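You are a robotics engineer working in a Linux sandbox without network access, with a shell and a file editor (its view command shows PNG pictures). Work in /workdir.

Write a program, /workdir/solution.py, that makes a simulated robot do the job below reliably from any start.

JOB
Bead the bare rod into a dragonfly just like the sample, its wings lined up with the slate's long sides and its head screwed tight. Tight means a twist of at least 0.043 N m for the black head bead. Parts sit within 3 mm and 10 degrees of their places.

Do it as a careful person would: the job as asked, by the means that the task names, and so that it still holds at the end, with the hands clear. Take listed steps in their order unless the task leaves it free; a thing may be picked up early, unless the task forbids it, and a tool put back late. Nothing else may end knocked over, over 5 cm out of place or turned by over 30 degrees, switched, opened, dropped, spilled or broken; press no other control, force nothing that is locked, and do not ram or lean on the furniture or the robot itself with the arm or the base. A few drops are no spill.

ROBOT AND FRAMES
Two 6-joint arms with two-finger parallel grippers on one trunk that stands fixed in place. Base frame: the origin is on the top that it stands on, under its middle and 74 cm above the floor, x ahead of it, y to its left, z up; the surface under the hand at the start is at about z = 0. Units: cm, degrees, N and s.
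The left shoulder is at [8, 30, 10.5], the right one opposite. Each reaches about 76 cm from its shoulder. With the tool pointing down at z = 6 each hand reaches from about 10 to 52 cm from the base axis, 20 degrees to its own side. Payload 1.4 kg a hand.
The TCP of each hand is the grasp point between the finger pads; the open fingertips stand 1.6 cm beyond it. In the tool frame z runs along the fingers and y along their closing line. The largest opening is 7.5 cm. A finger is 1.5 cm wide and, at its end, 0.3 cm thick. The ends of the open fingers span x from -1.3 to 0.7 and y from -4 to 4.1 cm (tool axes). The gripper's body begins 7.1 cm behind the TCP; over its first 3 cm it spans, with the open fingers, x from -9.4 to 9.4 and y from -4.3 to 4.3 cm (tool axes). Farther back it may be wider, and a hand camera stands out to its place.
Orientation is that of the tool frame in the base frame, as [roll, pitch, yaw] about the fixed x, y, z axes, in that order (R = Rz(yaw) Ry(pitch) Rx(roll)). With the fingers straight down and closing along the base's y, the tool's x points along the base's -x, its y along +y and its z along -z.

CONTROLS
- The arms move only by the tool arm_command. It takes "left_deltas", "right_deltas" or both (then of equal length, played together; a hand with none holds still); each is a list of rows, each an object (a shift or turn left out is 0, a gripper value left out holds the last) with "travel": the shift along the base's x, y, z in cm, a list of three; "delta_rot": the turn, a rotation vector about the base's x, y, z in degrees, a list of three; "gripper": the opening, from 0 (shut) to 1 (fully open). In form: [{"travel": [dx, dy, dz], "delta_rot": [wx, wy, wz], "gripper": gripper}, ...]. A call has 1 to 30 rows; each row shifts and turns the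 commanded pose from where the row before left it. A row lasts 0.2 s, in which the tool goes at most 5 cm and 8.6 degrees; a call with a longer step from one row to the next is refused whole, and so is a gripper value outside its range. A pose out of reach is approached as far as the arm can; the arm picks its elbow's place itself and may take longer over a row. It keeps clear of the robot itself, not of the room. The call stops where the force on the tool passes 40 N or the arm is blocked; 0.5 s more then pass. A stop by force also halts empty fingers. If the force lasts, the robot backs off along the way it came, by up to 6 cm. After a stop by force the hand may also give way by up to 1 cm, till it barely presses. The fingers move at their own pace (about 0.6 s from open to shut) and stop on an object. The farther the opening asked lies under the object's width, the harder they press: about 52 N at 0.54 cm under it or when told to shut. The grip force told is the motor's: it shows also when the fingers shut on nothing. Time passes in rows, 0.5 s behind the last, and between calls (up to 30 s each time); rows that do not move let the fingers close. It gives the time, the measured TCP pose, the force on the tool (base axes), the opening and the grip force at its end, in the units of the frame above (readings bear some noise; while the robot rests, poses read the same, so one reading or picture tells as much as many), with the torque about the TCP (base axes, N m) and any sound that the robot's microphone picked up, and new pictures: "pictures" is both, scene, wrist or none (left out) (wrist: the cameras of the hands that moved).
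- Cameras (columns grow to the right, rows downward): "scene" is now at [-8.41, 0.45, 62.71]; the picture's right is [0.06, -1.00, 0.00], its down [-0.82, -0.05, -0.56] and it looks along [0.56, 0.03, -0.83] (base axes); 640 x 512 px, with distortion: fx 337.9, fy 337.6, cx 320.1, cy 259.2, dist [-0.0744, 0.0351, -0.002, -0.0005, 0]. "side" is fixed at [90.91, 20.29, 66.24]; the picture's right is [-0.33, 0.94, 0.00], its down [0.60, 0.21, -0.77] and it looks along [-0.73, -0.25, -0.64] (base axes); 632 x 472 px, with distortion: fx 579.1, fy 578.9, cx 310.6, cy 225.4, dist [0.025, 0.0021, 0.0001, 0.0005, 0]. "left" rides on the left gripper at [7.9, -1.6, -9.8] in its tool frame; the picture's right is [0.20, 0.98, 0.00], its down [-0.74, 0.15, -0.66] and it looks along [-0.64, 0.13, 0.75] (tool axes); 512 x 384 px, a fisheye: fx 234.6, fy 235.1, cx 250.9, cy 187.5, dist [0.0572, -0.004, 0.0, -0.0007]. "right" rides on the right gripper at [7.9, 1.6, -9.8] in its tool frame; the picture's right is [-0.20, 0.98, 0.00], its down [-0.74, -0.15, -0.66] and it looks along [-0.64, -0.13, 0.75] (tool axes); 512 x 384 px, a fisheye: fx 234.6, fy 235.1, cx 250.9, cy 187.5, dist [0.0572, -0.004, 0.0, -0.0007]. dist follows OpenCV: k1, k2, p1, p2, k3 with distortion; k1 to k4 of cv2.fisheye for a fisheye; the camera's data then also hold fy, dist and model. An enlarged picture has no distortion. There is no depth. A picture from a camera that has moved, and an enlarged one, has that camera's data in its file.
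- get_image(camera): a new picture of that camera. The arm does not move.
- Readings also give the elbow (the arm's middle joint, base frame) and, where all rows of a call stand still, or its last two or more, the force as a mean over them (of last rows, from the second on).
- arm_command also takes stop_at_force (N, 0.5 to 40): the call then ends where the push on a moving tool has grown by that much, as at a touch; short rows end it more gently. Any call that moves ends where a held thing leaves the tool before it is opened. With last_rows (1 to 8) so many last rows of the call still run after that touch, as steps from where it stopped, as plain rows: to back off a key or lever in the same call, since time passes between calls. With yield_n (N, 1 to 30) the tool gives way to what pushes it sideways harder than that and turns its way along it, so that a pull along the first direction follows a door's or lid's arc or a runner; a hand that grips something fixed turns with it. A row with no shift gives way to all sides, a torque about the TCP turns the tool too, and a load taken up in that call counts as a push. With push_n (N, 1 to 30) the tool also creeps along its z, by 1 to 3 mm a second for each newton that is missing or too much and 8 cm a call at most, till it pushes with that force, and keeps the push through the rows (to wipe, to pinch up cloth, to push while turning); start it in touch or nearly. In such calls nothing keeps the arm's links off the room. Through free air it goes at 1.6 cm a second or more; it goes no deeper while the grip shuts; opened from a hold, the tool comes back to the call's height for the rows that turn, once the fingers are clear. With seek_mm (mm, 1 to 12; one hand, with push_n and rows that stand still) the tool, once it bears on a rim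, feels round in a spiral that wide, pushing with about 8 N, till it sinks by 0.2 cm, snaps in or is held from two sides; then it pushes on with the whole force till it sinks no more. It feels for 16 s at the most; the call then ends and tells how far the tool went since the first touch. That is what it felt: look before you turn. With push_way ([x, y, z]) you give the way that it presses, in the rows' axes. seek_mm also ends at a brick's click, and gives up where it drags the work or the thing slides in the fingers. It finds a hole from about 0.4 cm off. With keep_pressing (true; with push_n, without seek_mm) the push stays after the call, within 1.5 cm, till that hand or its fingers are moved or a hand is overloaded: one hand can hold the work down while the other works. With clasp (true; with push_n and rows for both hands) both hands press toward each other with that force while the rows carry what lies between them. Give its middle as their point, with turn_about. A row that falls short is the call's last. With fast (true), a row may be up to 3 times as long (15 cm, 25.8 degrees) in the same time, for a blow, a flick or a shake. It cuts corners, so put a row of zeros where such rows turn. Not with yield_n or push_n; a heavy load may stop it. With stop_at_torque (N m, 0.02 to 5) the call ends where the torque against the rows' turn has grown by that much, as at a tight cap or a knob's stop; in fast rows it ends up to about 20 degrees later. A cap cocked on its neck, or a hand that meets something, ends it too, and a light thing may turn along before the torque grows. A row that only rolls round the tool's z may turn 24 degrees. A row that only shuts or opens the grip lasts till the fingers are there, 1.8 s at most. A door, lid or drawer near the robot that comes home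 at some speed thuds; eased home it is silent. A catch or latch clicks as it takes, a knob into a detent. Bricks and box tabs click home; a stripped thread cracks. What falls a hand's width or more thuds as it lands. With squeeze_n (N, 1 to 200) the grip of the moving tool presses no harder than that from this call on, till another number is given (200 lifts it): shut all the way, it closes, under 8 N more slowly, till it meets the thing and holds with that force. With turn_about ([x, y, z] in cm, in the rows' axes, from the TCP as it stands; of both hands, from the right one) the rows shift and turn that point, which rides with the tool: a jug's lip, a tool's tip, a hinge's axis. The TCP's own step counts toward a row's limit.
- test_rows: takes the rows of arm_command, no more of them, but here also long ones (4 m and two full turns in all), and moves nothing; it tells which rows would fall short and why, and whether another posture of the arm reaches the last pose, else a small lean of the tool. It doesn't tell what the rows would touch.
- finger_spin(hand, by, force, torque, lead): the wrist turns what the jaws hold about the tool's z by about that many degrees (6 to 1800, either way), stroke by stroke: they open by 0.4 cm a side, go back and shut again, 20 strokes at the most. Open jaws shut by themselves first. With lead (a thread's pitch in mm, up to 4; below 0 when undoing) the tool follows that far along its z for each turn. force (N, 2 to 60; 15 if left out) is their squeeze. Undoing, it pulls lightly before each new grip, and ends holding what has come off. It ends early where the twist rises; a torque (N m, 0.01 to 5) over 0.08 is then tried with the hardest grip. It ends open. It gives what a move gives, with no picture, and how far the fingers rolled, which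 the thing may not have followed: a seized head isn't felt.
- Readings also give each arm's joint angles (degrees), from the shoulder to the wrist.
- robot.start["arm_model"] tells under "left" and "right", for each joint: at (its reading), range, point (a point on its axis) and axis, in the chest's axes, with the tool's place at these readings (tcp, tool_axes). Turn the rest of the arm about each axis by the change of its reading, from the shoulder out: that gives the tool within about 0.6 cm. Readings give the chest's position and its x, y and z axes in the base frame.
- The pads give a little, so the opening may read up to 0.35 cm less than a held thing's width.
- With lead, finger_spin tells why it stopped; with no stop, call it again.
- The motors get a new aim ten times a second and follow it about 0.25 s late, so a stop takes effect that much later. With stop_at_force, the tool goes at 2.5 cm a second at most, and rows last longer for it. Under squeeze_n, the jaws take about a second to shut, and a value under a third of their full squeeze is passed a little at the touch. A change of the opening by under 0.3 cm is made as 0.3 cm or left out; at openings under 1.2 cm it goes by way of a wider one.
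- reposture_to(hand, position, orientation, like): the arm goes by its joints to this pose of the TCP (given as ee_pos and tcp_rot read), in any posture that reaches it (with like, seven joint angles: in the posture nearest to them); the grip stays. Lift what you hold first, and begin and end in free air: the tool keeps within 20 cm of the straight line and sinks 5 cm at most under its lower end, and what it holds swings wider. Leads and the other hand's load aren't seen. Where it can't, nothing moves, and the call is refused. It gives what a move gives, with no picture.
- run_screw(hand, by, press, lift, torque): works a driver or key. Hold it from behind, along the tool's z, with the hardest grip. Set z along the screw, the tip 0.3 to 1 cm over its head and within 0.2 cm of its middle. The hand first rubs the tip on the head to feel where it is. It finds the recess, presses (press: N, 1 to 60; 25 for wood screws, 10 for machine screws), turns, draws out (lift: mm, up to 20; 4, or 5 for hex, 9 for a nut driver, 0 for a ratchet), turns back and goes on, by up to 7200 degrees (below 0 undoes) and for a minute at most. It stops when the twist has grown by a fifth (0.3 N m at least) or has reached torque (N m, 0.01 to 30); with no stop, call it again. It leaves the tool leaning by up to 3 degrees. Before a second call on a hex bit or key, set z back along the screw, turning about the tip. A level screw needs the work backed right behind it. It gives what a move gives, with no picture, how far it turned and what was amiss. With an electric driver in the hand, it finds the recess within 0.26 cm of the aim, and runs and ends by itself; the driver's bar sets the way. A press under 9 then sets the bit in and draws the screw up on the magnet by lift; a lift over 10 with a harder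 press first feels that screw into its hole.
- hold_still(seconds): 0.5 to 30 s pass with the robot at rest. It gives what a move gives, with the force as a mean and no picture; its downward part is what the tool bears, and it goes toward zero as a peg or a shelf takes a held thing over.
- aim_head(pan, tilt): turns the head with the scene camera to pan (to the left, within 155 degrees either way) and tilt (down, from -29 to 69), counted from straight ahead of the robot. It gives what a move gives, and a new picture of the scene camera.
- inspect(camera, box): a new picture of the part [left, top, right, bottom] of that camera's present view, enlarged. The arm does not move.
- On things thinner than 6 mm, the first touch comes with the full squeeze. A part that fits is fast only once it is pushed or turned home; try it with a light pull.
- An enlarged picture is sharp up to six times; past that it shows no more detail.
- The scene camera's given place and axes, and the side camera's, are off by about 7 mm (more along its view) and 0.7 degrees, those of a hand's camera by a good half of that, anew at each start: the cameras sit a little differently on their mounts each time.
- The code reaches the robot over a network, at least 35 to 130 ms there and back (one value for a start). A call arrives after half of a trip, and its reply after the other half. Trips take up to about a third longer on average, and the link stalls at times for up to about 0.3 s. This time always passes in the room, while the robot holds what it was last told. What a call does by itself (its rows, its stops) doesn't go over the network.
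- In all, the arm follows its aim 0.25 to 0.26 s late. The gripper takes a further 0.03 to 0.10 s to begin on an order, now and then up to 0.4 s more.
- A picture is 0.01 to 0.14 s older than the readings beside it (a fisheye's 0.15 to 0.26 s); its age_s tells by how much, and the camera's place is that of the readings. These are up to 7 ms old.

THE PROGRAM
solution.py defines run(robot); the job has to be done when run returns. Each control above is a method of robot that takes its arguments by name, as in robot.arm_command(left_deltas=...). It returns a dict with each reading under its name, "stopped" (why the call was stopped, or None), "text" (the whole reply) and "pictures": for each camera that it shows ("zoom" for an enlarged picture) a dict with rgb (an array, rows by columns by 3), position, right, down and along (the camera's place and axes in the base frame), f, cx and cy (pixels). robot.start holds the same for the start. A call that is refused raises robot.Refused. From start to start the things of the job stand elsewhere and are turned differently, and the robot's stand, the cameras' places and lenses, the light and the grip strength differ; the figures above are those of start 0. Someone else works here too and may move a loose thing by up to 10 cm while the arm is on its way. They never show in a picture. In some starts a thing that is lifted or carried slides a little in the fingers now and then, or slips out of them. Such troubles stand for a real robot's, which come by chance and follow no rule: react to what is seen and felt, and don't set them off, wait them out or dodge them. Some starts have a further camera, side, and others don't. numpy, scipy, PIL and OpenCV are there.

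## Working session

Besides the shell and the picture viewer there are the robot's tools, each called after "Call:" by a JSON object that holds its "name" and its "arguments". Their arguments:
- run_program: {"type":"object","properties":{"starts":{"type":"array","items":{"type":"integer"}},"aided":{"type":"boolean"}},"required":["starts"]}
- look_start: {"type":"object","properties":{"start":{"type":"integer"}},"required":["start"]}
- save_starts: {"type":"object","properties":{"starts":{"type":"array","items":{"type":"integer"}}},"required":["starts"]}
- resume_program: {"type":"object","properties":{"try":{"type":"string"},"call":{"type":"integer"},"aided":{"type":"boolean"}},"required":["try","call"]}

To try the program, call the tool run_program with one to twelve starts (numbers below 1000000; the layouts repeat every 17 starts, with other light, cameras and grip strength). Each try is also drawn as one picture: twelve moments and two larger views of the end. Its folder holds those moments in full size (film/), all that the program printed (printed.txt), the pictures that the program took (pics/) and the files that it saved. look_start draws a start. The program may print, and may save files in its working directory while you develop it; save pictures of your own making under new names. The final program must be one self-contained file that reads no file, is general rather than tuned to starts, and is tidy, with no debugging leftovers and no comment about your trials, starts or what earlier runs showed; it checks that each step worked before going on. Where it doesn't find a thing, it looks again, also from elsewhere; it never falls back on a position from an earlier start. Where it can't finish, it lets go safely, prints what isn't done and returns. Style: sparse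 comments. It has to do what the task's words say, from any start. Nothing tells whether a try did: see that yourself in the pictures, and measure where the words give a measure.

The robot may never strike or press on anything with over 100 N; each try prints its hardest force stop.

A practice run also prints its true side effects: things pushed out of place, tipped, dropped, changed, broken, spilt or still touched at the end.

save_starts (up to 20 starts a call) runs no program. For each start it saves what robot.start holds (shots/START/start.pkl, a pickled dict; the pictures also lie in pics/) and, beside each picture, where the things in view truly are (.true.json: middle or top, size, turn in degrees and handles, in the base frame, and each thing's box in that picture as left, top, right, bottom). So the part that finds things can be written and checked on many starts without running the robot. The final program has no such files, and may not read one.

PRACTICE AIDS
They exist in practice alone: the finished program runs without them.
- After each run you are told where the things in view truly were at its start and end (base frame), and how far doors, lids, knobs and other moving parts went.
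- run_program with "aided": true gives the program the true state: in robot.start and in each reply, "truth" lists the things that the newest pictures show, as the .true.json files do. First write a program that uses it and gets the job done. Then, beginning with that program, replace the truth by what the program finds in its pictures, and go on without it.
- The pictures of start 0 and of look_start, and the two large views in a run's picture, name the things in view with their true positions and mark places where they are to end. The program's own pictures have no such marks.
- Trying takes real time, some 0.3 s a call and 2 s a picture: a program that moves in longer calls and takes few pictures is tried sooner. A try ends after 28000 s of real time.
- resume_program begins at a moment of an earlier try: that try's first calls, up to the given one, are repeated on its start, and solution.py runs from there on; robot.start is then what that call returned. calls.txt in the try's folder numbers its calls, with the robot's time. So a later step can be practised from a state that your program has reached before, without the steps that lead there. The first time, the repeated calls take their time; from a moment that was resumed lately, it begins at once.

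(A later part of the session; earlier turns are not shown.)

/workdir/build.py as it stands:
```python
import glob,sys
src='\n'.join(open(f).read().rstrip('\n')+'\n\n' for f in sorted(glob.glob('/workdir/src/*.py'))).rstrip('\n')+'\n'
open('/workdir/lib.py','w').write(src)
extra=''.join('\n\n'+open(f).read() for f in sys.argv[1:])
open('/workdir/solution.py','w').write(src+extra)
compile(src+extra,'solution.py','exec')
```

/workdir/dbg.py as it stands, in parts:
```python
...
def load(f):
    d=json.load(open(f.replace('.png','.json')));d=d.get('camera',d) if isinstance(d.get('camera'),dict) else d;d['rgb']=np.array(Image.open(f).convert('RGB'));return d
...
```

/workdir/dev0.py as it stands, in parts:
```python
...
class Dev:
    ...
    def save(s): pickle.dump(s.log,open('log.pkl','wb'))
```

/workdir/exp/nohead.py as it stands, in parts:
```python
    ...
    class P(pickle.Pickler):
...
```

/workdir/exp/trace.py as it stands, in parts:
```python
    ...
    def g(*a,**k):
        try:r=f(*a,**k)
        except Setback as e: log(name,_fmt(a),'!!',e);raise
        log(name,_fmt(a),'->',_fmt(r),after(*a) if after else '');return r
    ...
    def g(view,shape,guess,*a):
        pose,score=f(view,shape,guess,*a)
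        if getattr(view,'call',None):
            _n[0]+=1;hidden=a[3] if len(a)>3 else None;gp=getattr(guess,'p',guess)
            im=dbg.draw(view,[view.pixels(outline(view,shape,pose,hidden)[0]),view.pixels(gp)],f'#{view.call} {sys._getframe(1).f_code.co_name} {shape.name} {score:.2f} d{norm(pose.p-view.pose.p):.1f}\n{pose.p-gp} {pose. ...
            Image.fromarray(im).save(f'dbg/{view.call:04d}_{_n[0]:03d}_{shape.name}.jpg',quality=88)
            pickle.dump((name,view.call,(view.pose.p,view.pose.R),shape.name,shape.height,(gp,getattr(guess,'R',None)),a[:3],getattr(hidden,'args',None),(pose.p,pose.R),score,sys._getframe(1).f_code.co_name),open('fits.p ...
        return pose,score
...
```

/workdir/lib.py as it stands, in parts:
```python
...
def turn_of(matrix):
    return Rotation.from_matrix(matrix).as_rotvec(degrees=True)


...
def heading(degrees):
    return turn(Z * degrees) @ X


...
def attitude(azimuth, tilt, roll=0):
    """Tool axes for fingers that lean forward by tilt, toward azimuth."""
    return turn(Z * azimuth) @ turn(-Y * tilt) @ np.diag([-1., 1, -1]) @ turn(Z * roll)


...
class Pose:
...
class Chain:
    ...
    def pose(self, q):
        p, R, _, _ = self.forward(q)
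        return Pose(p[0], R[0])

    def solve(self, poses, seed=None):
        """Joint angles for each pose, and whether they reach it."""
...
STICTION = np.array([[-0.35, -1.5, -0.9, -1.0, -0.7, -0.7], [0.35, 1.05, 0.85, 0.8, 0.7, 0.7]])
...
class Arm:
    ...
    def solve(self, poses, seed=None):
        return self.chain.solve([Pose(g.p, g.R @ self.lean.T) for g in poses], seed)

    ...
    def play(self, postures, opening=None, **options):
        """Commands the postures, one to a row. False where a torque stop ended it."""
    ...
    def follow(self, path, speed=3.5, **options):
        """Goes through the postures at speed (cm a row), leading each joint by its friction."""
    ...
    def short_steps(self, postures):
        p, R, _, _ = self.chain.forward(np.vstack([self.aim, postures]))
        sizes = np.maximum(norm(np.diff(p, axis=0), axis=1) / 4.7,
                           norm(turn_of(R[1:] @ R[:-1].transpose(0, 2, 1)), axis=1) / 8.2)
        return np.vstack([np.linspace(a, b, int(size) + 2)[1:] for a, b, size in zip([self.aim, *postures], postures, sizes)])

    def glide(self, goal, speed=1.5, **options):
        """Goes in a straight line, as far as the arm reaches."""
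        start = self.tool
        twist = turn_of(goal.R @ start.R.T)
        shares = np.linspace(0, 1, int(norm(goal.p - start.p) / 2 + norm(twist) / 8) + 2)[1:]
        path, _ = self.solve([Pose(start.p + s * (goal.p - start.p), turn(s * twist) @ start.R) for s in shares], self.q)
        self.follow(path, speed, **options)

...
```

View /workdir/v/m.png

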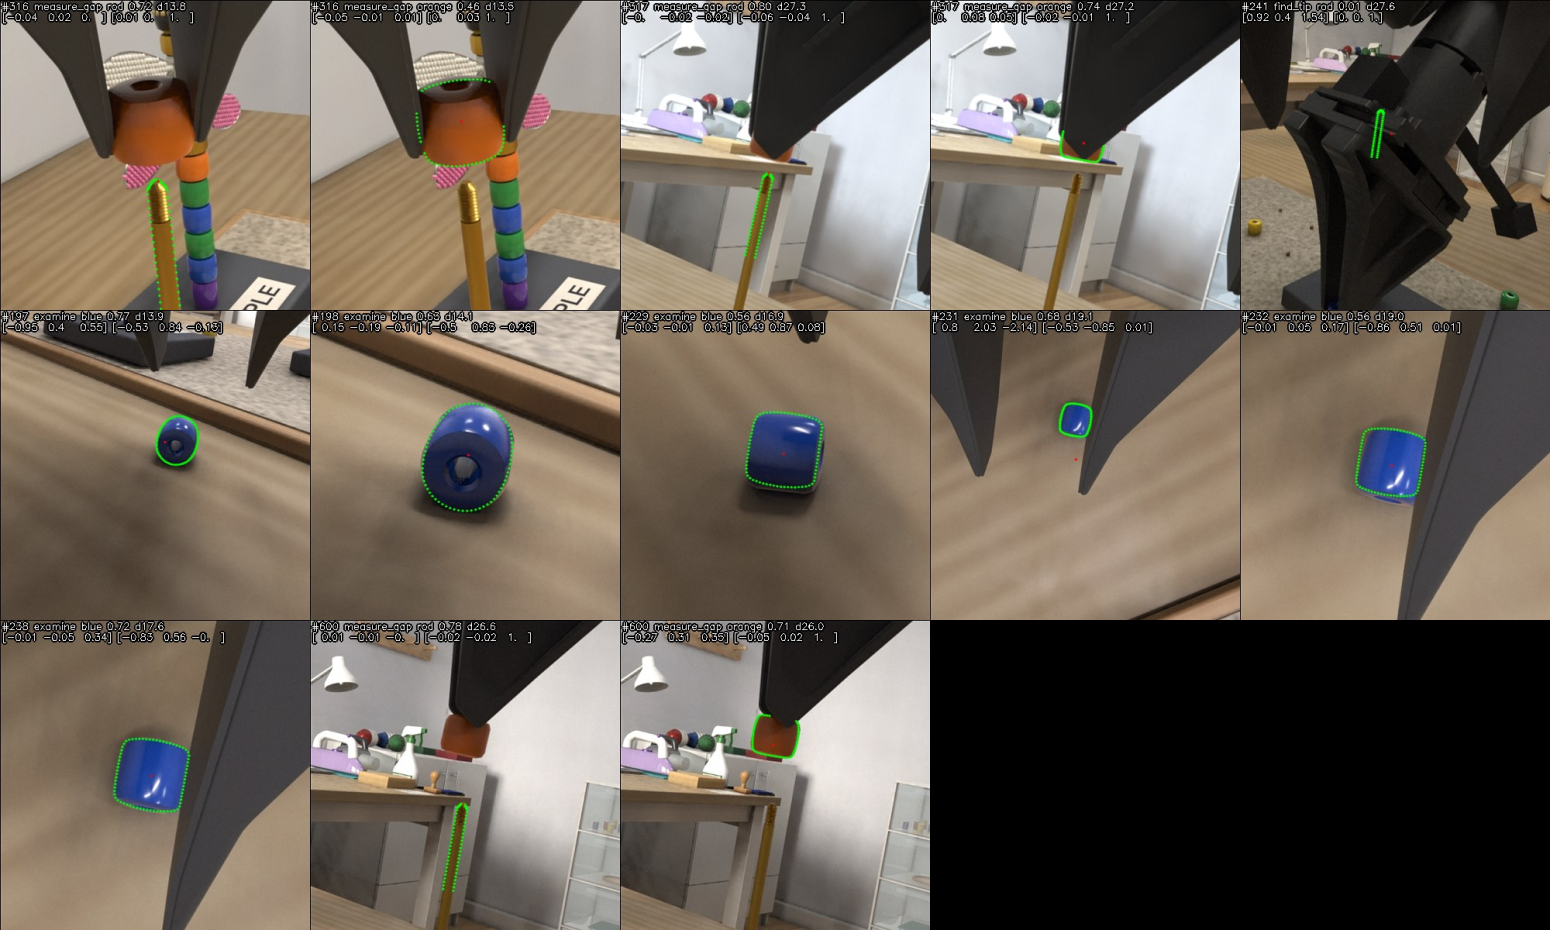

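```bash
cd /workdir && cat > exp/e7.py <<'E'
import pickle
def run(robot):
    rng=np.random.default_rng(1);D=[]
    for n in('right','left'):
        a=Arm(robot,n);s=np.sign(a.chain.base[1]);p=a.chain.base*[1,1,0]+46*heading(-8*s)+Z*20
        a.follow(a.solve([Pose(p,attitude(-8*s,35))])[0]);q0=a.q
        for k in range(36):
            way=np.where(np.abs(a.q-q0)>1.5,np.sign(q0-a.q),rng.choice([-1,1],6))*(rng.random(6)<.75)
            change=way*rng.uniform(.1,.8,6);b=a.q;goal=b+change;led=goal+np.abs(way)*np.where(way<0,*STICTION)
            mode=k%2
            a.play(a.short_steps([led]*3+[goal] if mode==0 else [b+(led-b)*f for f in(.5,.7,.85,.95,1,1)]+[goal]));D.append((n,mode,change,led-b,a.q-b))
    pickle.dump(D,open('n.pkl','wb'))
    a.glide(Pose(np.array([25,22,20.]),attitude(-40,50)))
    try:
        a.follow(a.solve([Pose(np.array([22,3,16.]),attitude(-65,50))])[0])
        q=a.solve([Pose(np.array([20.3,-6.8,5.]),attitude(-80,35))])[0][0];g=a.chain.pose(q);t=a.chain.pose(a.aim)
        print(robot.test_rows(left_deltas=[{'travel':((g.p-t.p)/4).tolist(),'delta_rot':(turn_of(g.R@t.R.T)/4).tolist()}]*4)['text'][:600],q)
    except Setback as e:print(e)
E
python build.py exp/e7.py
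```

```text
(no output)
```

Call:
{"name": "run_program", "arguments": {"starts": [13,12,0], "aided": true}}

```text
start 13: the program ran to its end; ended at 138 s after 77 calls; force stops 0; side effects: none; picture: runs/016_start13/film.png
truly, at the start (base frame, cm): slate rod stand middle [38.6, 4.5, 9.5], turned 0.0 degrees; purple bead middle [59.6, 8.2, 1.8], turned 88.0 degrees; blue bead middle [42.7, 23.8, 0.7], turned -150.0 degrees; green bead middle [21.5, -12.0, 0.7], turned 63.0 degrees; blue bead middle [26.8, -5.4, 1.7], turned 42.0 degrees; green bead middle [62.1, 2.7, 1.7], turned -18.0 degrees; orange bead middle [28.2, 5.4, 1.7], turned -130.0 degrees; gold spacer bead middle [32.6, 18.5, 1.5], turned -175.0 degrees; pink wing pair middle [35.6, 12.1, 2.2], turned 168.0 degrees; large teal bead middle [36.0, -4.3, 1.8], turned -127.0 degrees; white wing pair middle [21.7, 15.1, 3.5], turned 0.0 degrees; gold spacer bead middle [30.8, -4.2, 1.5], turned -11.0 degrees; black head bead middle [40.7, -5.9, 2.0], turned 101.0 degrees; sample dragonfly middle [55.2, 14.3, 10.2], turned 0.0 degrees; cream bead board middle [38.6, 5.5, 1.5], turned 0.0 degrees; yellow bead middle [55.1, 2.8, 1.7], turned 0.0 degrees
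truly, at the end (base frame, cm): slate rod stand middle [38.6, 4.5, 9.5], turned 0.0 degrees; purple bead middle [59.6, 8.2, 1.8], turned 88.0 degrees; blue bead middle [42.7, 23.8, 0.7], turned -150.0 degrees; green bead middle [21.5, -12.0, 0.7], turned 63.0 degrees; blue bead middle [26.8, -5.4, 1.7], turned 42.0 degrees; green bead middle [62.1, 2.7, 1.7], turned -18.0 degrees; orange bead middle [28.2, 5.4, 1.7], turned -130.0 degrees; gold spacer bead middle [32.6, 18.5, 1.5], turned -175.0 degrees; pink wing pair middle [35.6, 12.1, 2.2], turned 168.0 degrees; large teal bead middle [36.0, -4.3, 1.8], turned -127.0 degrees; white wing pair middle [21.7, 15.1, 3.5], turned 0.0 degrees; gold spacer bead middle [30.8, -4.2, 1.5], turned -11.0 degrees; black head bead middle [40.7, -5.9, 2.0], turned 101.0 degrees; red bead middle [23.0, -2.5, 1.7], turned 0.0 degrees; cream bead board middle [38.6, 5.5, 1.5], turned 0.0 degrees; yellow bead middle [55.1, 2.8, 1.7], turned 0.0 degrees
every row is in reach [ 66.78928452   8.86748901 116.61098858  20.24038847  82.46619294
 -10.883647  ]

start 12: the program ran to its end; ended at 136 s after 77 calls; force stops 0; side effects: none; picture: runs/016_start12/film.png
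truly, at the start (base frame, cm): slate rod stand middle [39.9, 5.3, 9.5], turned 0.0 degrees; purple bead middle [46.9, 12.4, 1.8], turned -116.0 degrees; blue bead middle [36.4, 17.5, 1.7], turned -91.0 degrees; green bead middle [16.3, -5.1, 1.7], turned 14.0 degrees; blue bead middle [25.2, -8.0, 1.7], turned 63.0 degrees; green bead middle [53.6, -7.7, 1.7], turned -25.0 degrees; orange bead middle [31.1, 7.8, 1.7], turned 161.0 degrees; gold spacer bead middle [17.8, 1.5, 1.5], turned 118.0 degrees; pink wing pair middle [22.9, 10.3, 2.4], turned 0.0 degrees; large teal bead middle [37.0, -7.3, 1.8], turned -108.0 degrees; white wing pair middle [22.9, 15.8, 3.5], turned 0.0 degrees; gold spacer bead middle [57.8, -2.0, 1.5], turned -132.0 degrees; black head bead middle [41.9, -2.7, 2.0], turned 0.0 degrees; sample dragonfly middle [56.4, 15.2, 10.2], turned 0.0 degrees; cream bead board middle [39.9, 6.3, 1.5], turned 0.0 degrees; yellow bead middle [56.4, 3.7, 1.7], turned 0.0 degrees
truly, at the end (base frame, cm): slate rod stand middle [39.9, 5.3, 9.5], turned 0.0 degrees; purple bead middle [46.9, 12.4, 1.8], turned -116.0 degrees; blue bead middle [36.4, 17.5, 1.7], turned -91.0 degrees; green bead middle [16.3, -5.1, 1.7], turned 14.0 degrees; blue bead middle [25.2, -8.0, 1.7], turned 63.0 degrees; green bead middle [53.6, -7.7, 1.7], turned -25.0 degrees; orange bead middle [31.1, 7.8, 1.7], turned 161.0 degrees; gold spacer bead middle [17.8, 1.5, 1.5], turned 118.0 degrees; pink wing pair middle [22.9, 10.3, 2.4], turned 0.0 degrees; large teal bead middle [37.0, -7.3, 1.8], turned -108.0 degrees; white wing pair middle [22.9, 15.8, 3.5], turned 0.0 degrees; gold spacer bead middle [57.8, -2.0, 1.5], turned -132.0 degrees; black head bead middle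 [41.9, -2.7, 2.0], turned 0.0 degrees; red bead middle [24.4, -1.7, 1.7], turned 0.0 degrees; cream bead board middle [39.9, 6.3, 1.5], turned 0.0 degrees; yellow bead middle [56.4, 3.7, 1.7], turned 0.0 degrees
every row is in reach [ 66.7676762    8.87746294 116.59782661  20.2471041   82.45931827
 -10.90552858]

start 0: the program ran to its end; ended at 135 s after 77 calls; force stops 0; side effects: none; picture: runs/016_start0/film.png
truly, at the start (base frame, cm): slate rod stand middle [37.5, 5.5, 9.5], turned 0.0 degrees; purple bead middle [34.8, 16.5, 1.8], turned -140.0 degrees; blue bead middle [30.2, 15.1, 1.7], turned 86.0 degrees; green bead middle [15.2, -8.9, 0.7], turned 28.0 degrees; blue bead middle [20.8, -9.1, 0.7], turned -78.0 degrees; green bead middle [30.1, -5.1, 1.7], turned 141.0 degrees; orange bead middle [28.3, 9.4, 1.7], turned -74.0 degrees; gold spacer bead middle [30.6, 23.4, 0.5], turned 61.0 degrees; pink wing pair middle [20.5, 10.5, 2.4], turned 0.0 degrees; large teal bead middle [11.3, 6.5, 1.8], turned 95.0 degrees; white wing pair middle [20.5, 16.0, 3.5], turned 0.0 degrees; gold spacer bead middle [57.0, -9.4, 0.5], turned -136.0 degrees; black head bead middle [49.8, -7.9, 2.0], turned 129.0 degrees; sample dragonfly middle [54.0, 15.5, 10.2], turned 0.0 degrees; cream bead board middle [37.5, 6.5, 1.5], turned 0.0 degrees; yellow bead middle [54.0, 4.0, 1.7], turned 0.0 degrees
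truly, at the end (base frame, cm): slate rod stand middle [37.5, 5.5, 9.5], turned 0.0 degrees; purple bead middle [34.8, 16.5, 1.8], turned -140.0 degrees; blue bead middle [30.2, 15.1, 1.7], turned 86.0 degrees; green bead middle [15.2, -8.9, 0.7], turned 28.0 degrees; blue bead middle [20.8, -9.1, 0.7], turned -78.0 degrees; green bead middle [30.1, -5.1, 1.7], turned 141.0 degrees; orange bead middle [28.3, 9.4, 1.7], turned -74.0 degrees; gold spacer bead middle [30.6, 23.4, 0.5], turned 61.0 degrees; pink wing pair middle [20.5, 10.5, 2.4], turned 0.0 degrees; large teal bead middle [11.3, 6.5, 1.8], turned 95.0 degrees; white wing pair middle [20.5, 16.0, 3.5], turned 0.0 degrees; gold spacer bead middle [57.0, -9.4, 0.5], turned -136.0 degrees; black head bead middle [49.8, -7.9, 2.0], turned 129.0 degrees; red bead middle [22.0, -1.5, 1.7], turned 0.0 degrees; cream bead board middle [37.5, 6.5, 1.5], turned 0.0 degrees; yellow bead middle [54.0, 4.0, 1.7], turned 0.0 degrees
every row is in reach [ 66.7802842    8.87704304 116.57959202  20.26361734  82.4656552
 -10.88955791]
```

```bash
cd /workdir && python - <<'E'
import pickle,numpy as np,cv2
from PIL import Image
np.set_printoptions(precision=2,suppress=True,linewidth=170)
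W=np.full((6*170,6*260,3),255,np.uint8);r=0
for s in(13,12,0):
    D=pickle.load(open(f'runs/016_start{s}/n.pkl','rb'))
    for n in('right','left'):
        for j in range(6):
            o=np.array([j*260+130,r*170+85]);P=lambda x,y:tuple((o+[x*52,-y*52]).astype(int))
            for x in range(-2,3):cv2.line(W,P(x,-1.5),P(x,1.5),(210,210,210))
            for y in(-1,0,1):cv2.line(W,P(-2.4,y),P(2.4,y),(210,210,210))
            cv2.putText(W,f'{s}{n[0]} j{j+1}',P(-2.3,1.2),0,.45,(0,0,0))
            for a,m,c,l,d in D:
                if a==n: cv2.circle(W,P(l[j],c[j]),1,(0,200,0),-1);cv2.circle(W,P(l[j],d[j]),2,(255,0,0) if m==0 else(0,0,255),-1)
        r+=1
Image.fromarray(W).save('v/m.png')
E
```

```text
(no output)
```

View /workdir/v/m.png

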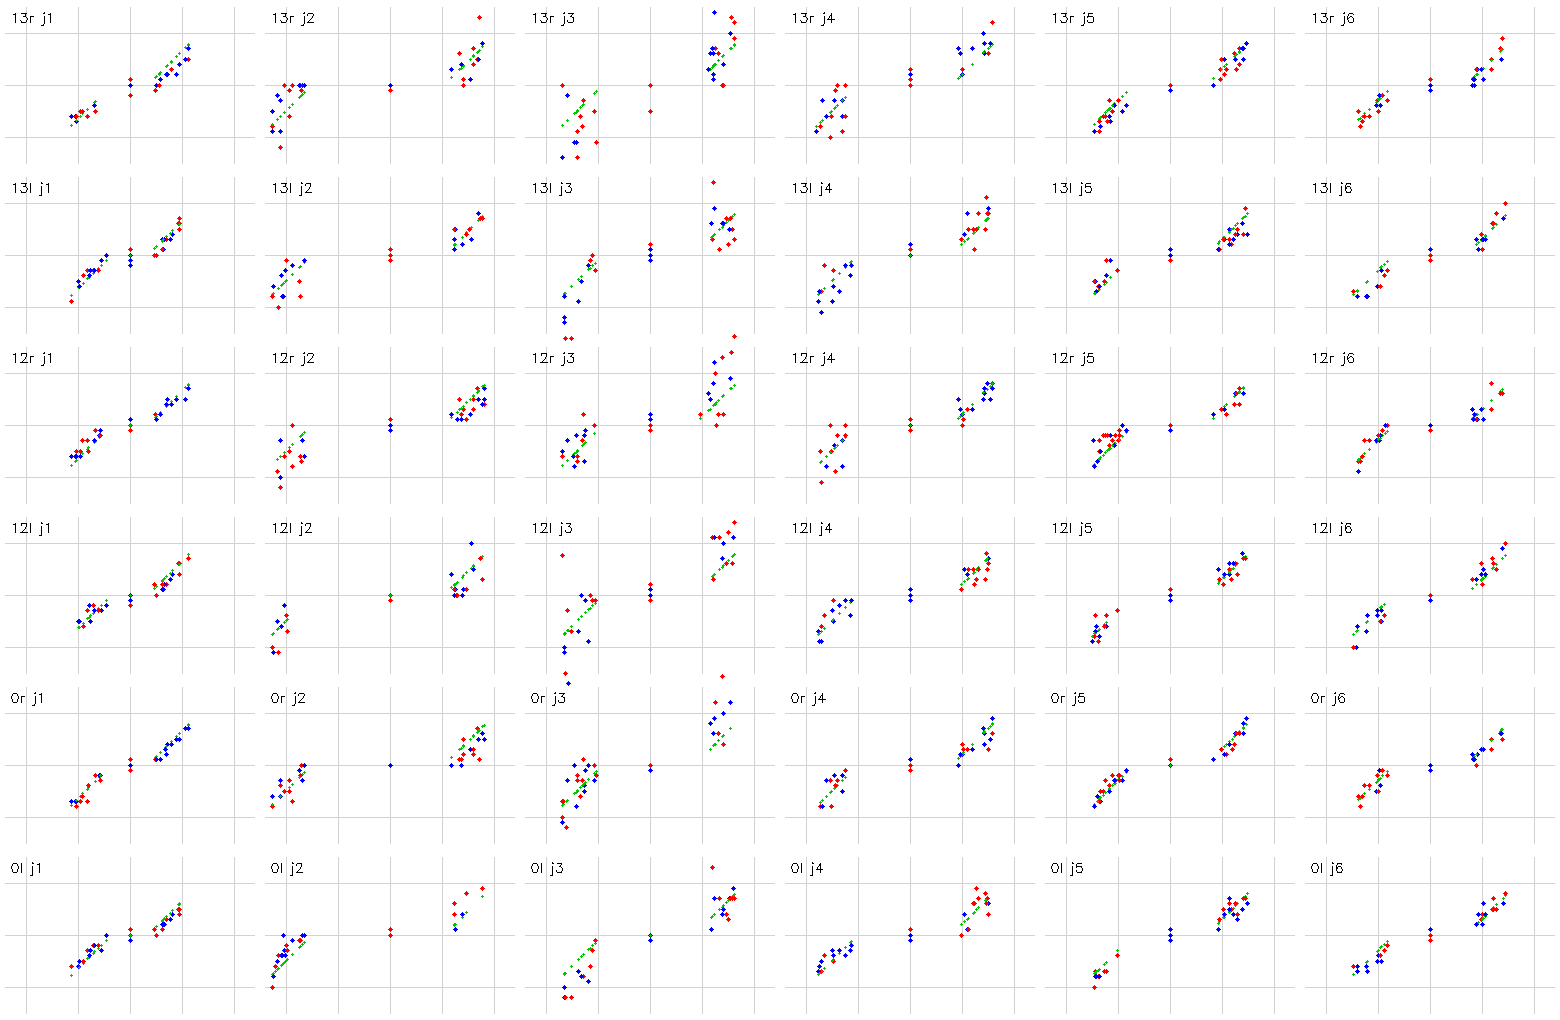

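```bash
cd /workdir && python - <<'E'
import pickle,numpy as np,cv2
from PIL import Image
np.set_printoptions(precision=2,suppress=True,linewidth=170)
W=np.full((6*170,3*500,3),255,np.uint8);r=0;R={j:[] for j in(1,2,3)}
for s in(13,12,0):
    D=pickle.load(open(f'runs/016_start{s}/n.pkl','rb'))
    for n in('right','left'):
        for j in (1,2,3):
            o=np.array([(j-1)*500+250,r*170+85]);P=lambda x,y:tuple((o+[x*80,-y*36]).astype(int))
            for x in range(-3,4):cv2.line(W,P(x,-2.2),P(x,2.2),(210,210,210))
            for y in(-2,-1,0,1,2):cv2.line(W,P(-3,y),P(3,y),(210,210,210))
            cv2.putText(W,f'{s}{n[0]} j{j+1}',P(-3,.1),0,.45,(0,0,0));q=0;prev=0;rows=[]
            for a,m,c,l,d in D:
                if a!=n:continue
                q+=d[j]
                if c[j]:
                    cv2.line(W,P(q-d[j],l[j]),P(q,l[j]-d[j]),(150,220,150));cv2.circle(W,P(q,l[j]-d[j]),3,(255,0,0) if abs(d[j])>.15 else(0,0,255),-1)
                    sg=np.sign(c[j]);e=np.zeros(12);e[2*r+(sg>0)]=1
                    R[j].append([*e,m,prev*sg,*[np.sign(c[k])*sg for k in(1,2,3) if k!=j],abs(c[j]),(d[j]-c[j])*sg])
                    if abs(d[j])>.15:prev=sg
        r+=1
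Image.fromarray(W).save('v/m.png')
for j in R:
    A=np.array(R[j]);x=np.linalg.lstsq(A[:,:-1],A[:,-1],rcond=None)[0];print(j+1,x[12:],A[:,-1].std(),(A[:,:-1]@x-A[:,-1]).std())
E
```

```text
2 [-0.02 -0.01  0.02 -0.07 -0.03] 0.25037849962597875 0.2091973582843513
3 [0.04 0.04 0.   0.2  0.14] 0.41711000062979103 0.3543268729634118
4 [ 0.1   0.01 -0.02 -0.01 -0.15] 0.22442768030768653 0.20232522049421797
```

View /workdir/v/m.png

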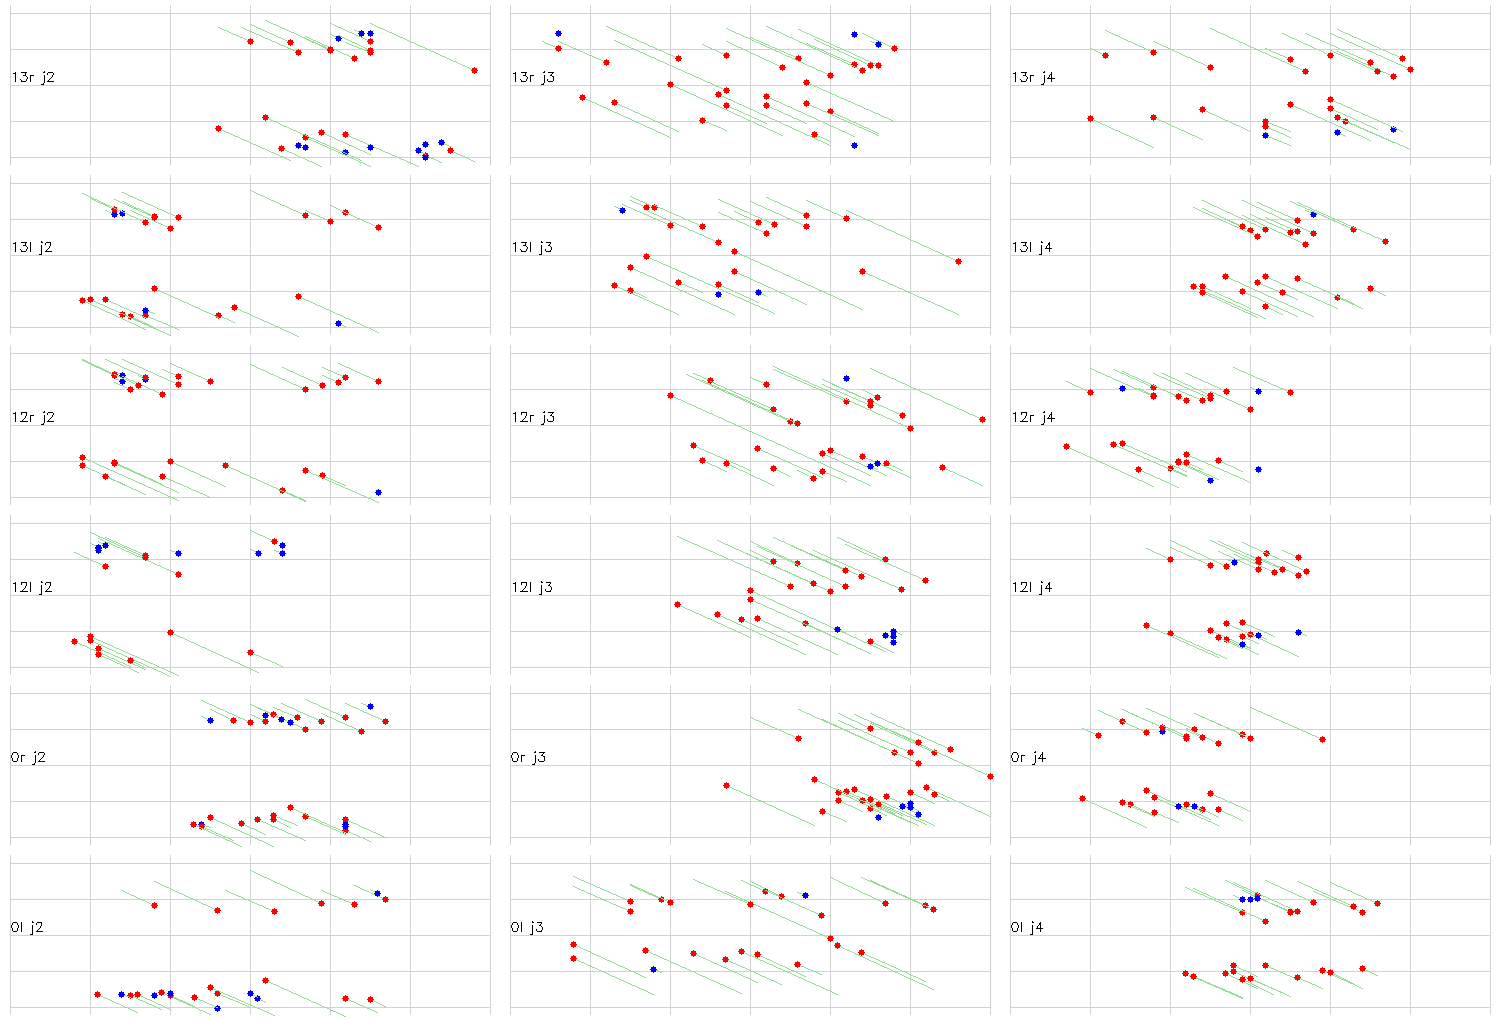

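```bash
cd /workdir && python - <<'E'
import pickle,numpy as np
np.set_printoptions(precision=2,suppress=True,linewidth=170)
A=[]
for s in(13,12,0):
    D=pickle.load(open(f'runs/016_start{s}/n.pkl','rb'))
    for n in('right','left'):
        pl=pc=pd=np.zeros(6);T=[]
        for a,m,c,l,d in D:
            if a!=n:continue
            e=np.where((c!=0),d-c,np.nan)[1:4]
            T.append([*e,*l[1:4],*(pc-pd)[1:4],*(pc-pl)[1:4],m]);pl,pc,pd=l,c,d
        T=np.array(T);T[:,:3]-=np.nanmean(T[:,:3],0);A+=list(T)
        if n=='right':print(s,T[:,1].round(1))
A=np.array(A);B=A[~np.isnan(A).any(1)];print(len(B));print(np.corrcoef(B[:,:3].T))
for j in range(3):
    B=A[~np.isnan(A[:,j])];x=np.linalg.lstsq(B[:,3:12],B[:,j],rcond=None)[0];print(x,B[:,j].std(),(B[:,3:12]@x-B[:,j]).std())
E
```

```text
13 [ 0.2  nan  nan  0.4 -0.1  0.5  0.4 -0.2 -0.3  0.4  0.8  nan -0.5 -0.5  0.5 -0.1 -0.9 -0.3 -0.3  0.4 -0.8 -0.5  nan -0.1 -0.5  0.3  0.2  nan -0.3  1.1  0.1  nan  nan
  0.1  0.7 -0.6]
12 [-0.4  nan  nan  0.1 -0.6  0.2  0.5  0.  -0.3  0.1 -1.8  nan  0.6  0.2  0.8 -0.2 -0.1  0.   0.   0.1 -0.2 -0.4  nan -0.5 -0.5  0.3  0.   nan -0.   0.7  0.4  nan  nan
  0.2  0.6  0.1]
0 [-0.1  nan  nan  0.3 -0.3  0.2  0.6 -0.2  0.1  0.3 -0.4  nan  1.  -0.5 -0.1  0.3 -0.2 -0.3 -0.   0.1  0.   0.4  nan -0.3 -0.3  0.1 -0.1  nan -0.1  0.3  0.3  nan  nan
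  0.1 -0.7 -0.5]
75
[[ 1.   -0.69  0.58]
 [-0.69  1.   -0.57]
 [ 0.58 -0.57  1.  ]]
[-0.01 -0.01 -0.05  0.02  0.14  0.18  0.01 -0.02 -0.02] 0.22677643645917347 0.2135231942911301
[-0.    0.12  0.14 -0.22 -0.4  -0.56 -0.05  0.06  0.07] 0.4315633000125346 0.3405664643664948
[-0.   -0.01  0.01 -0.04  0.13  0.15  0.02 -0.02 -0.01] 0.22182438677926095 0.21599176334371453
```

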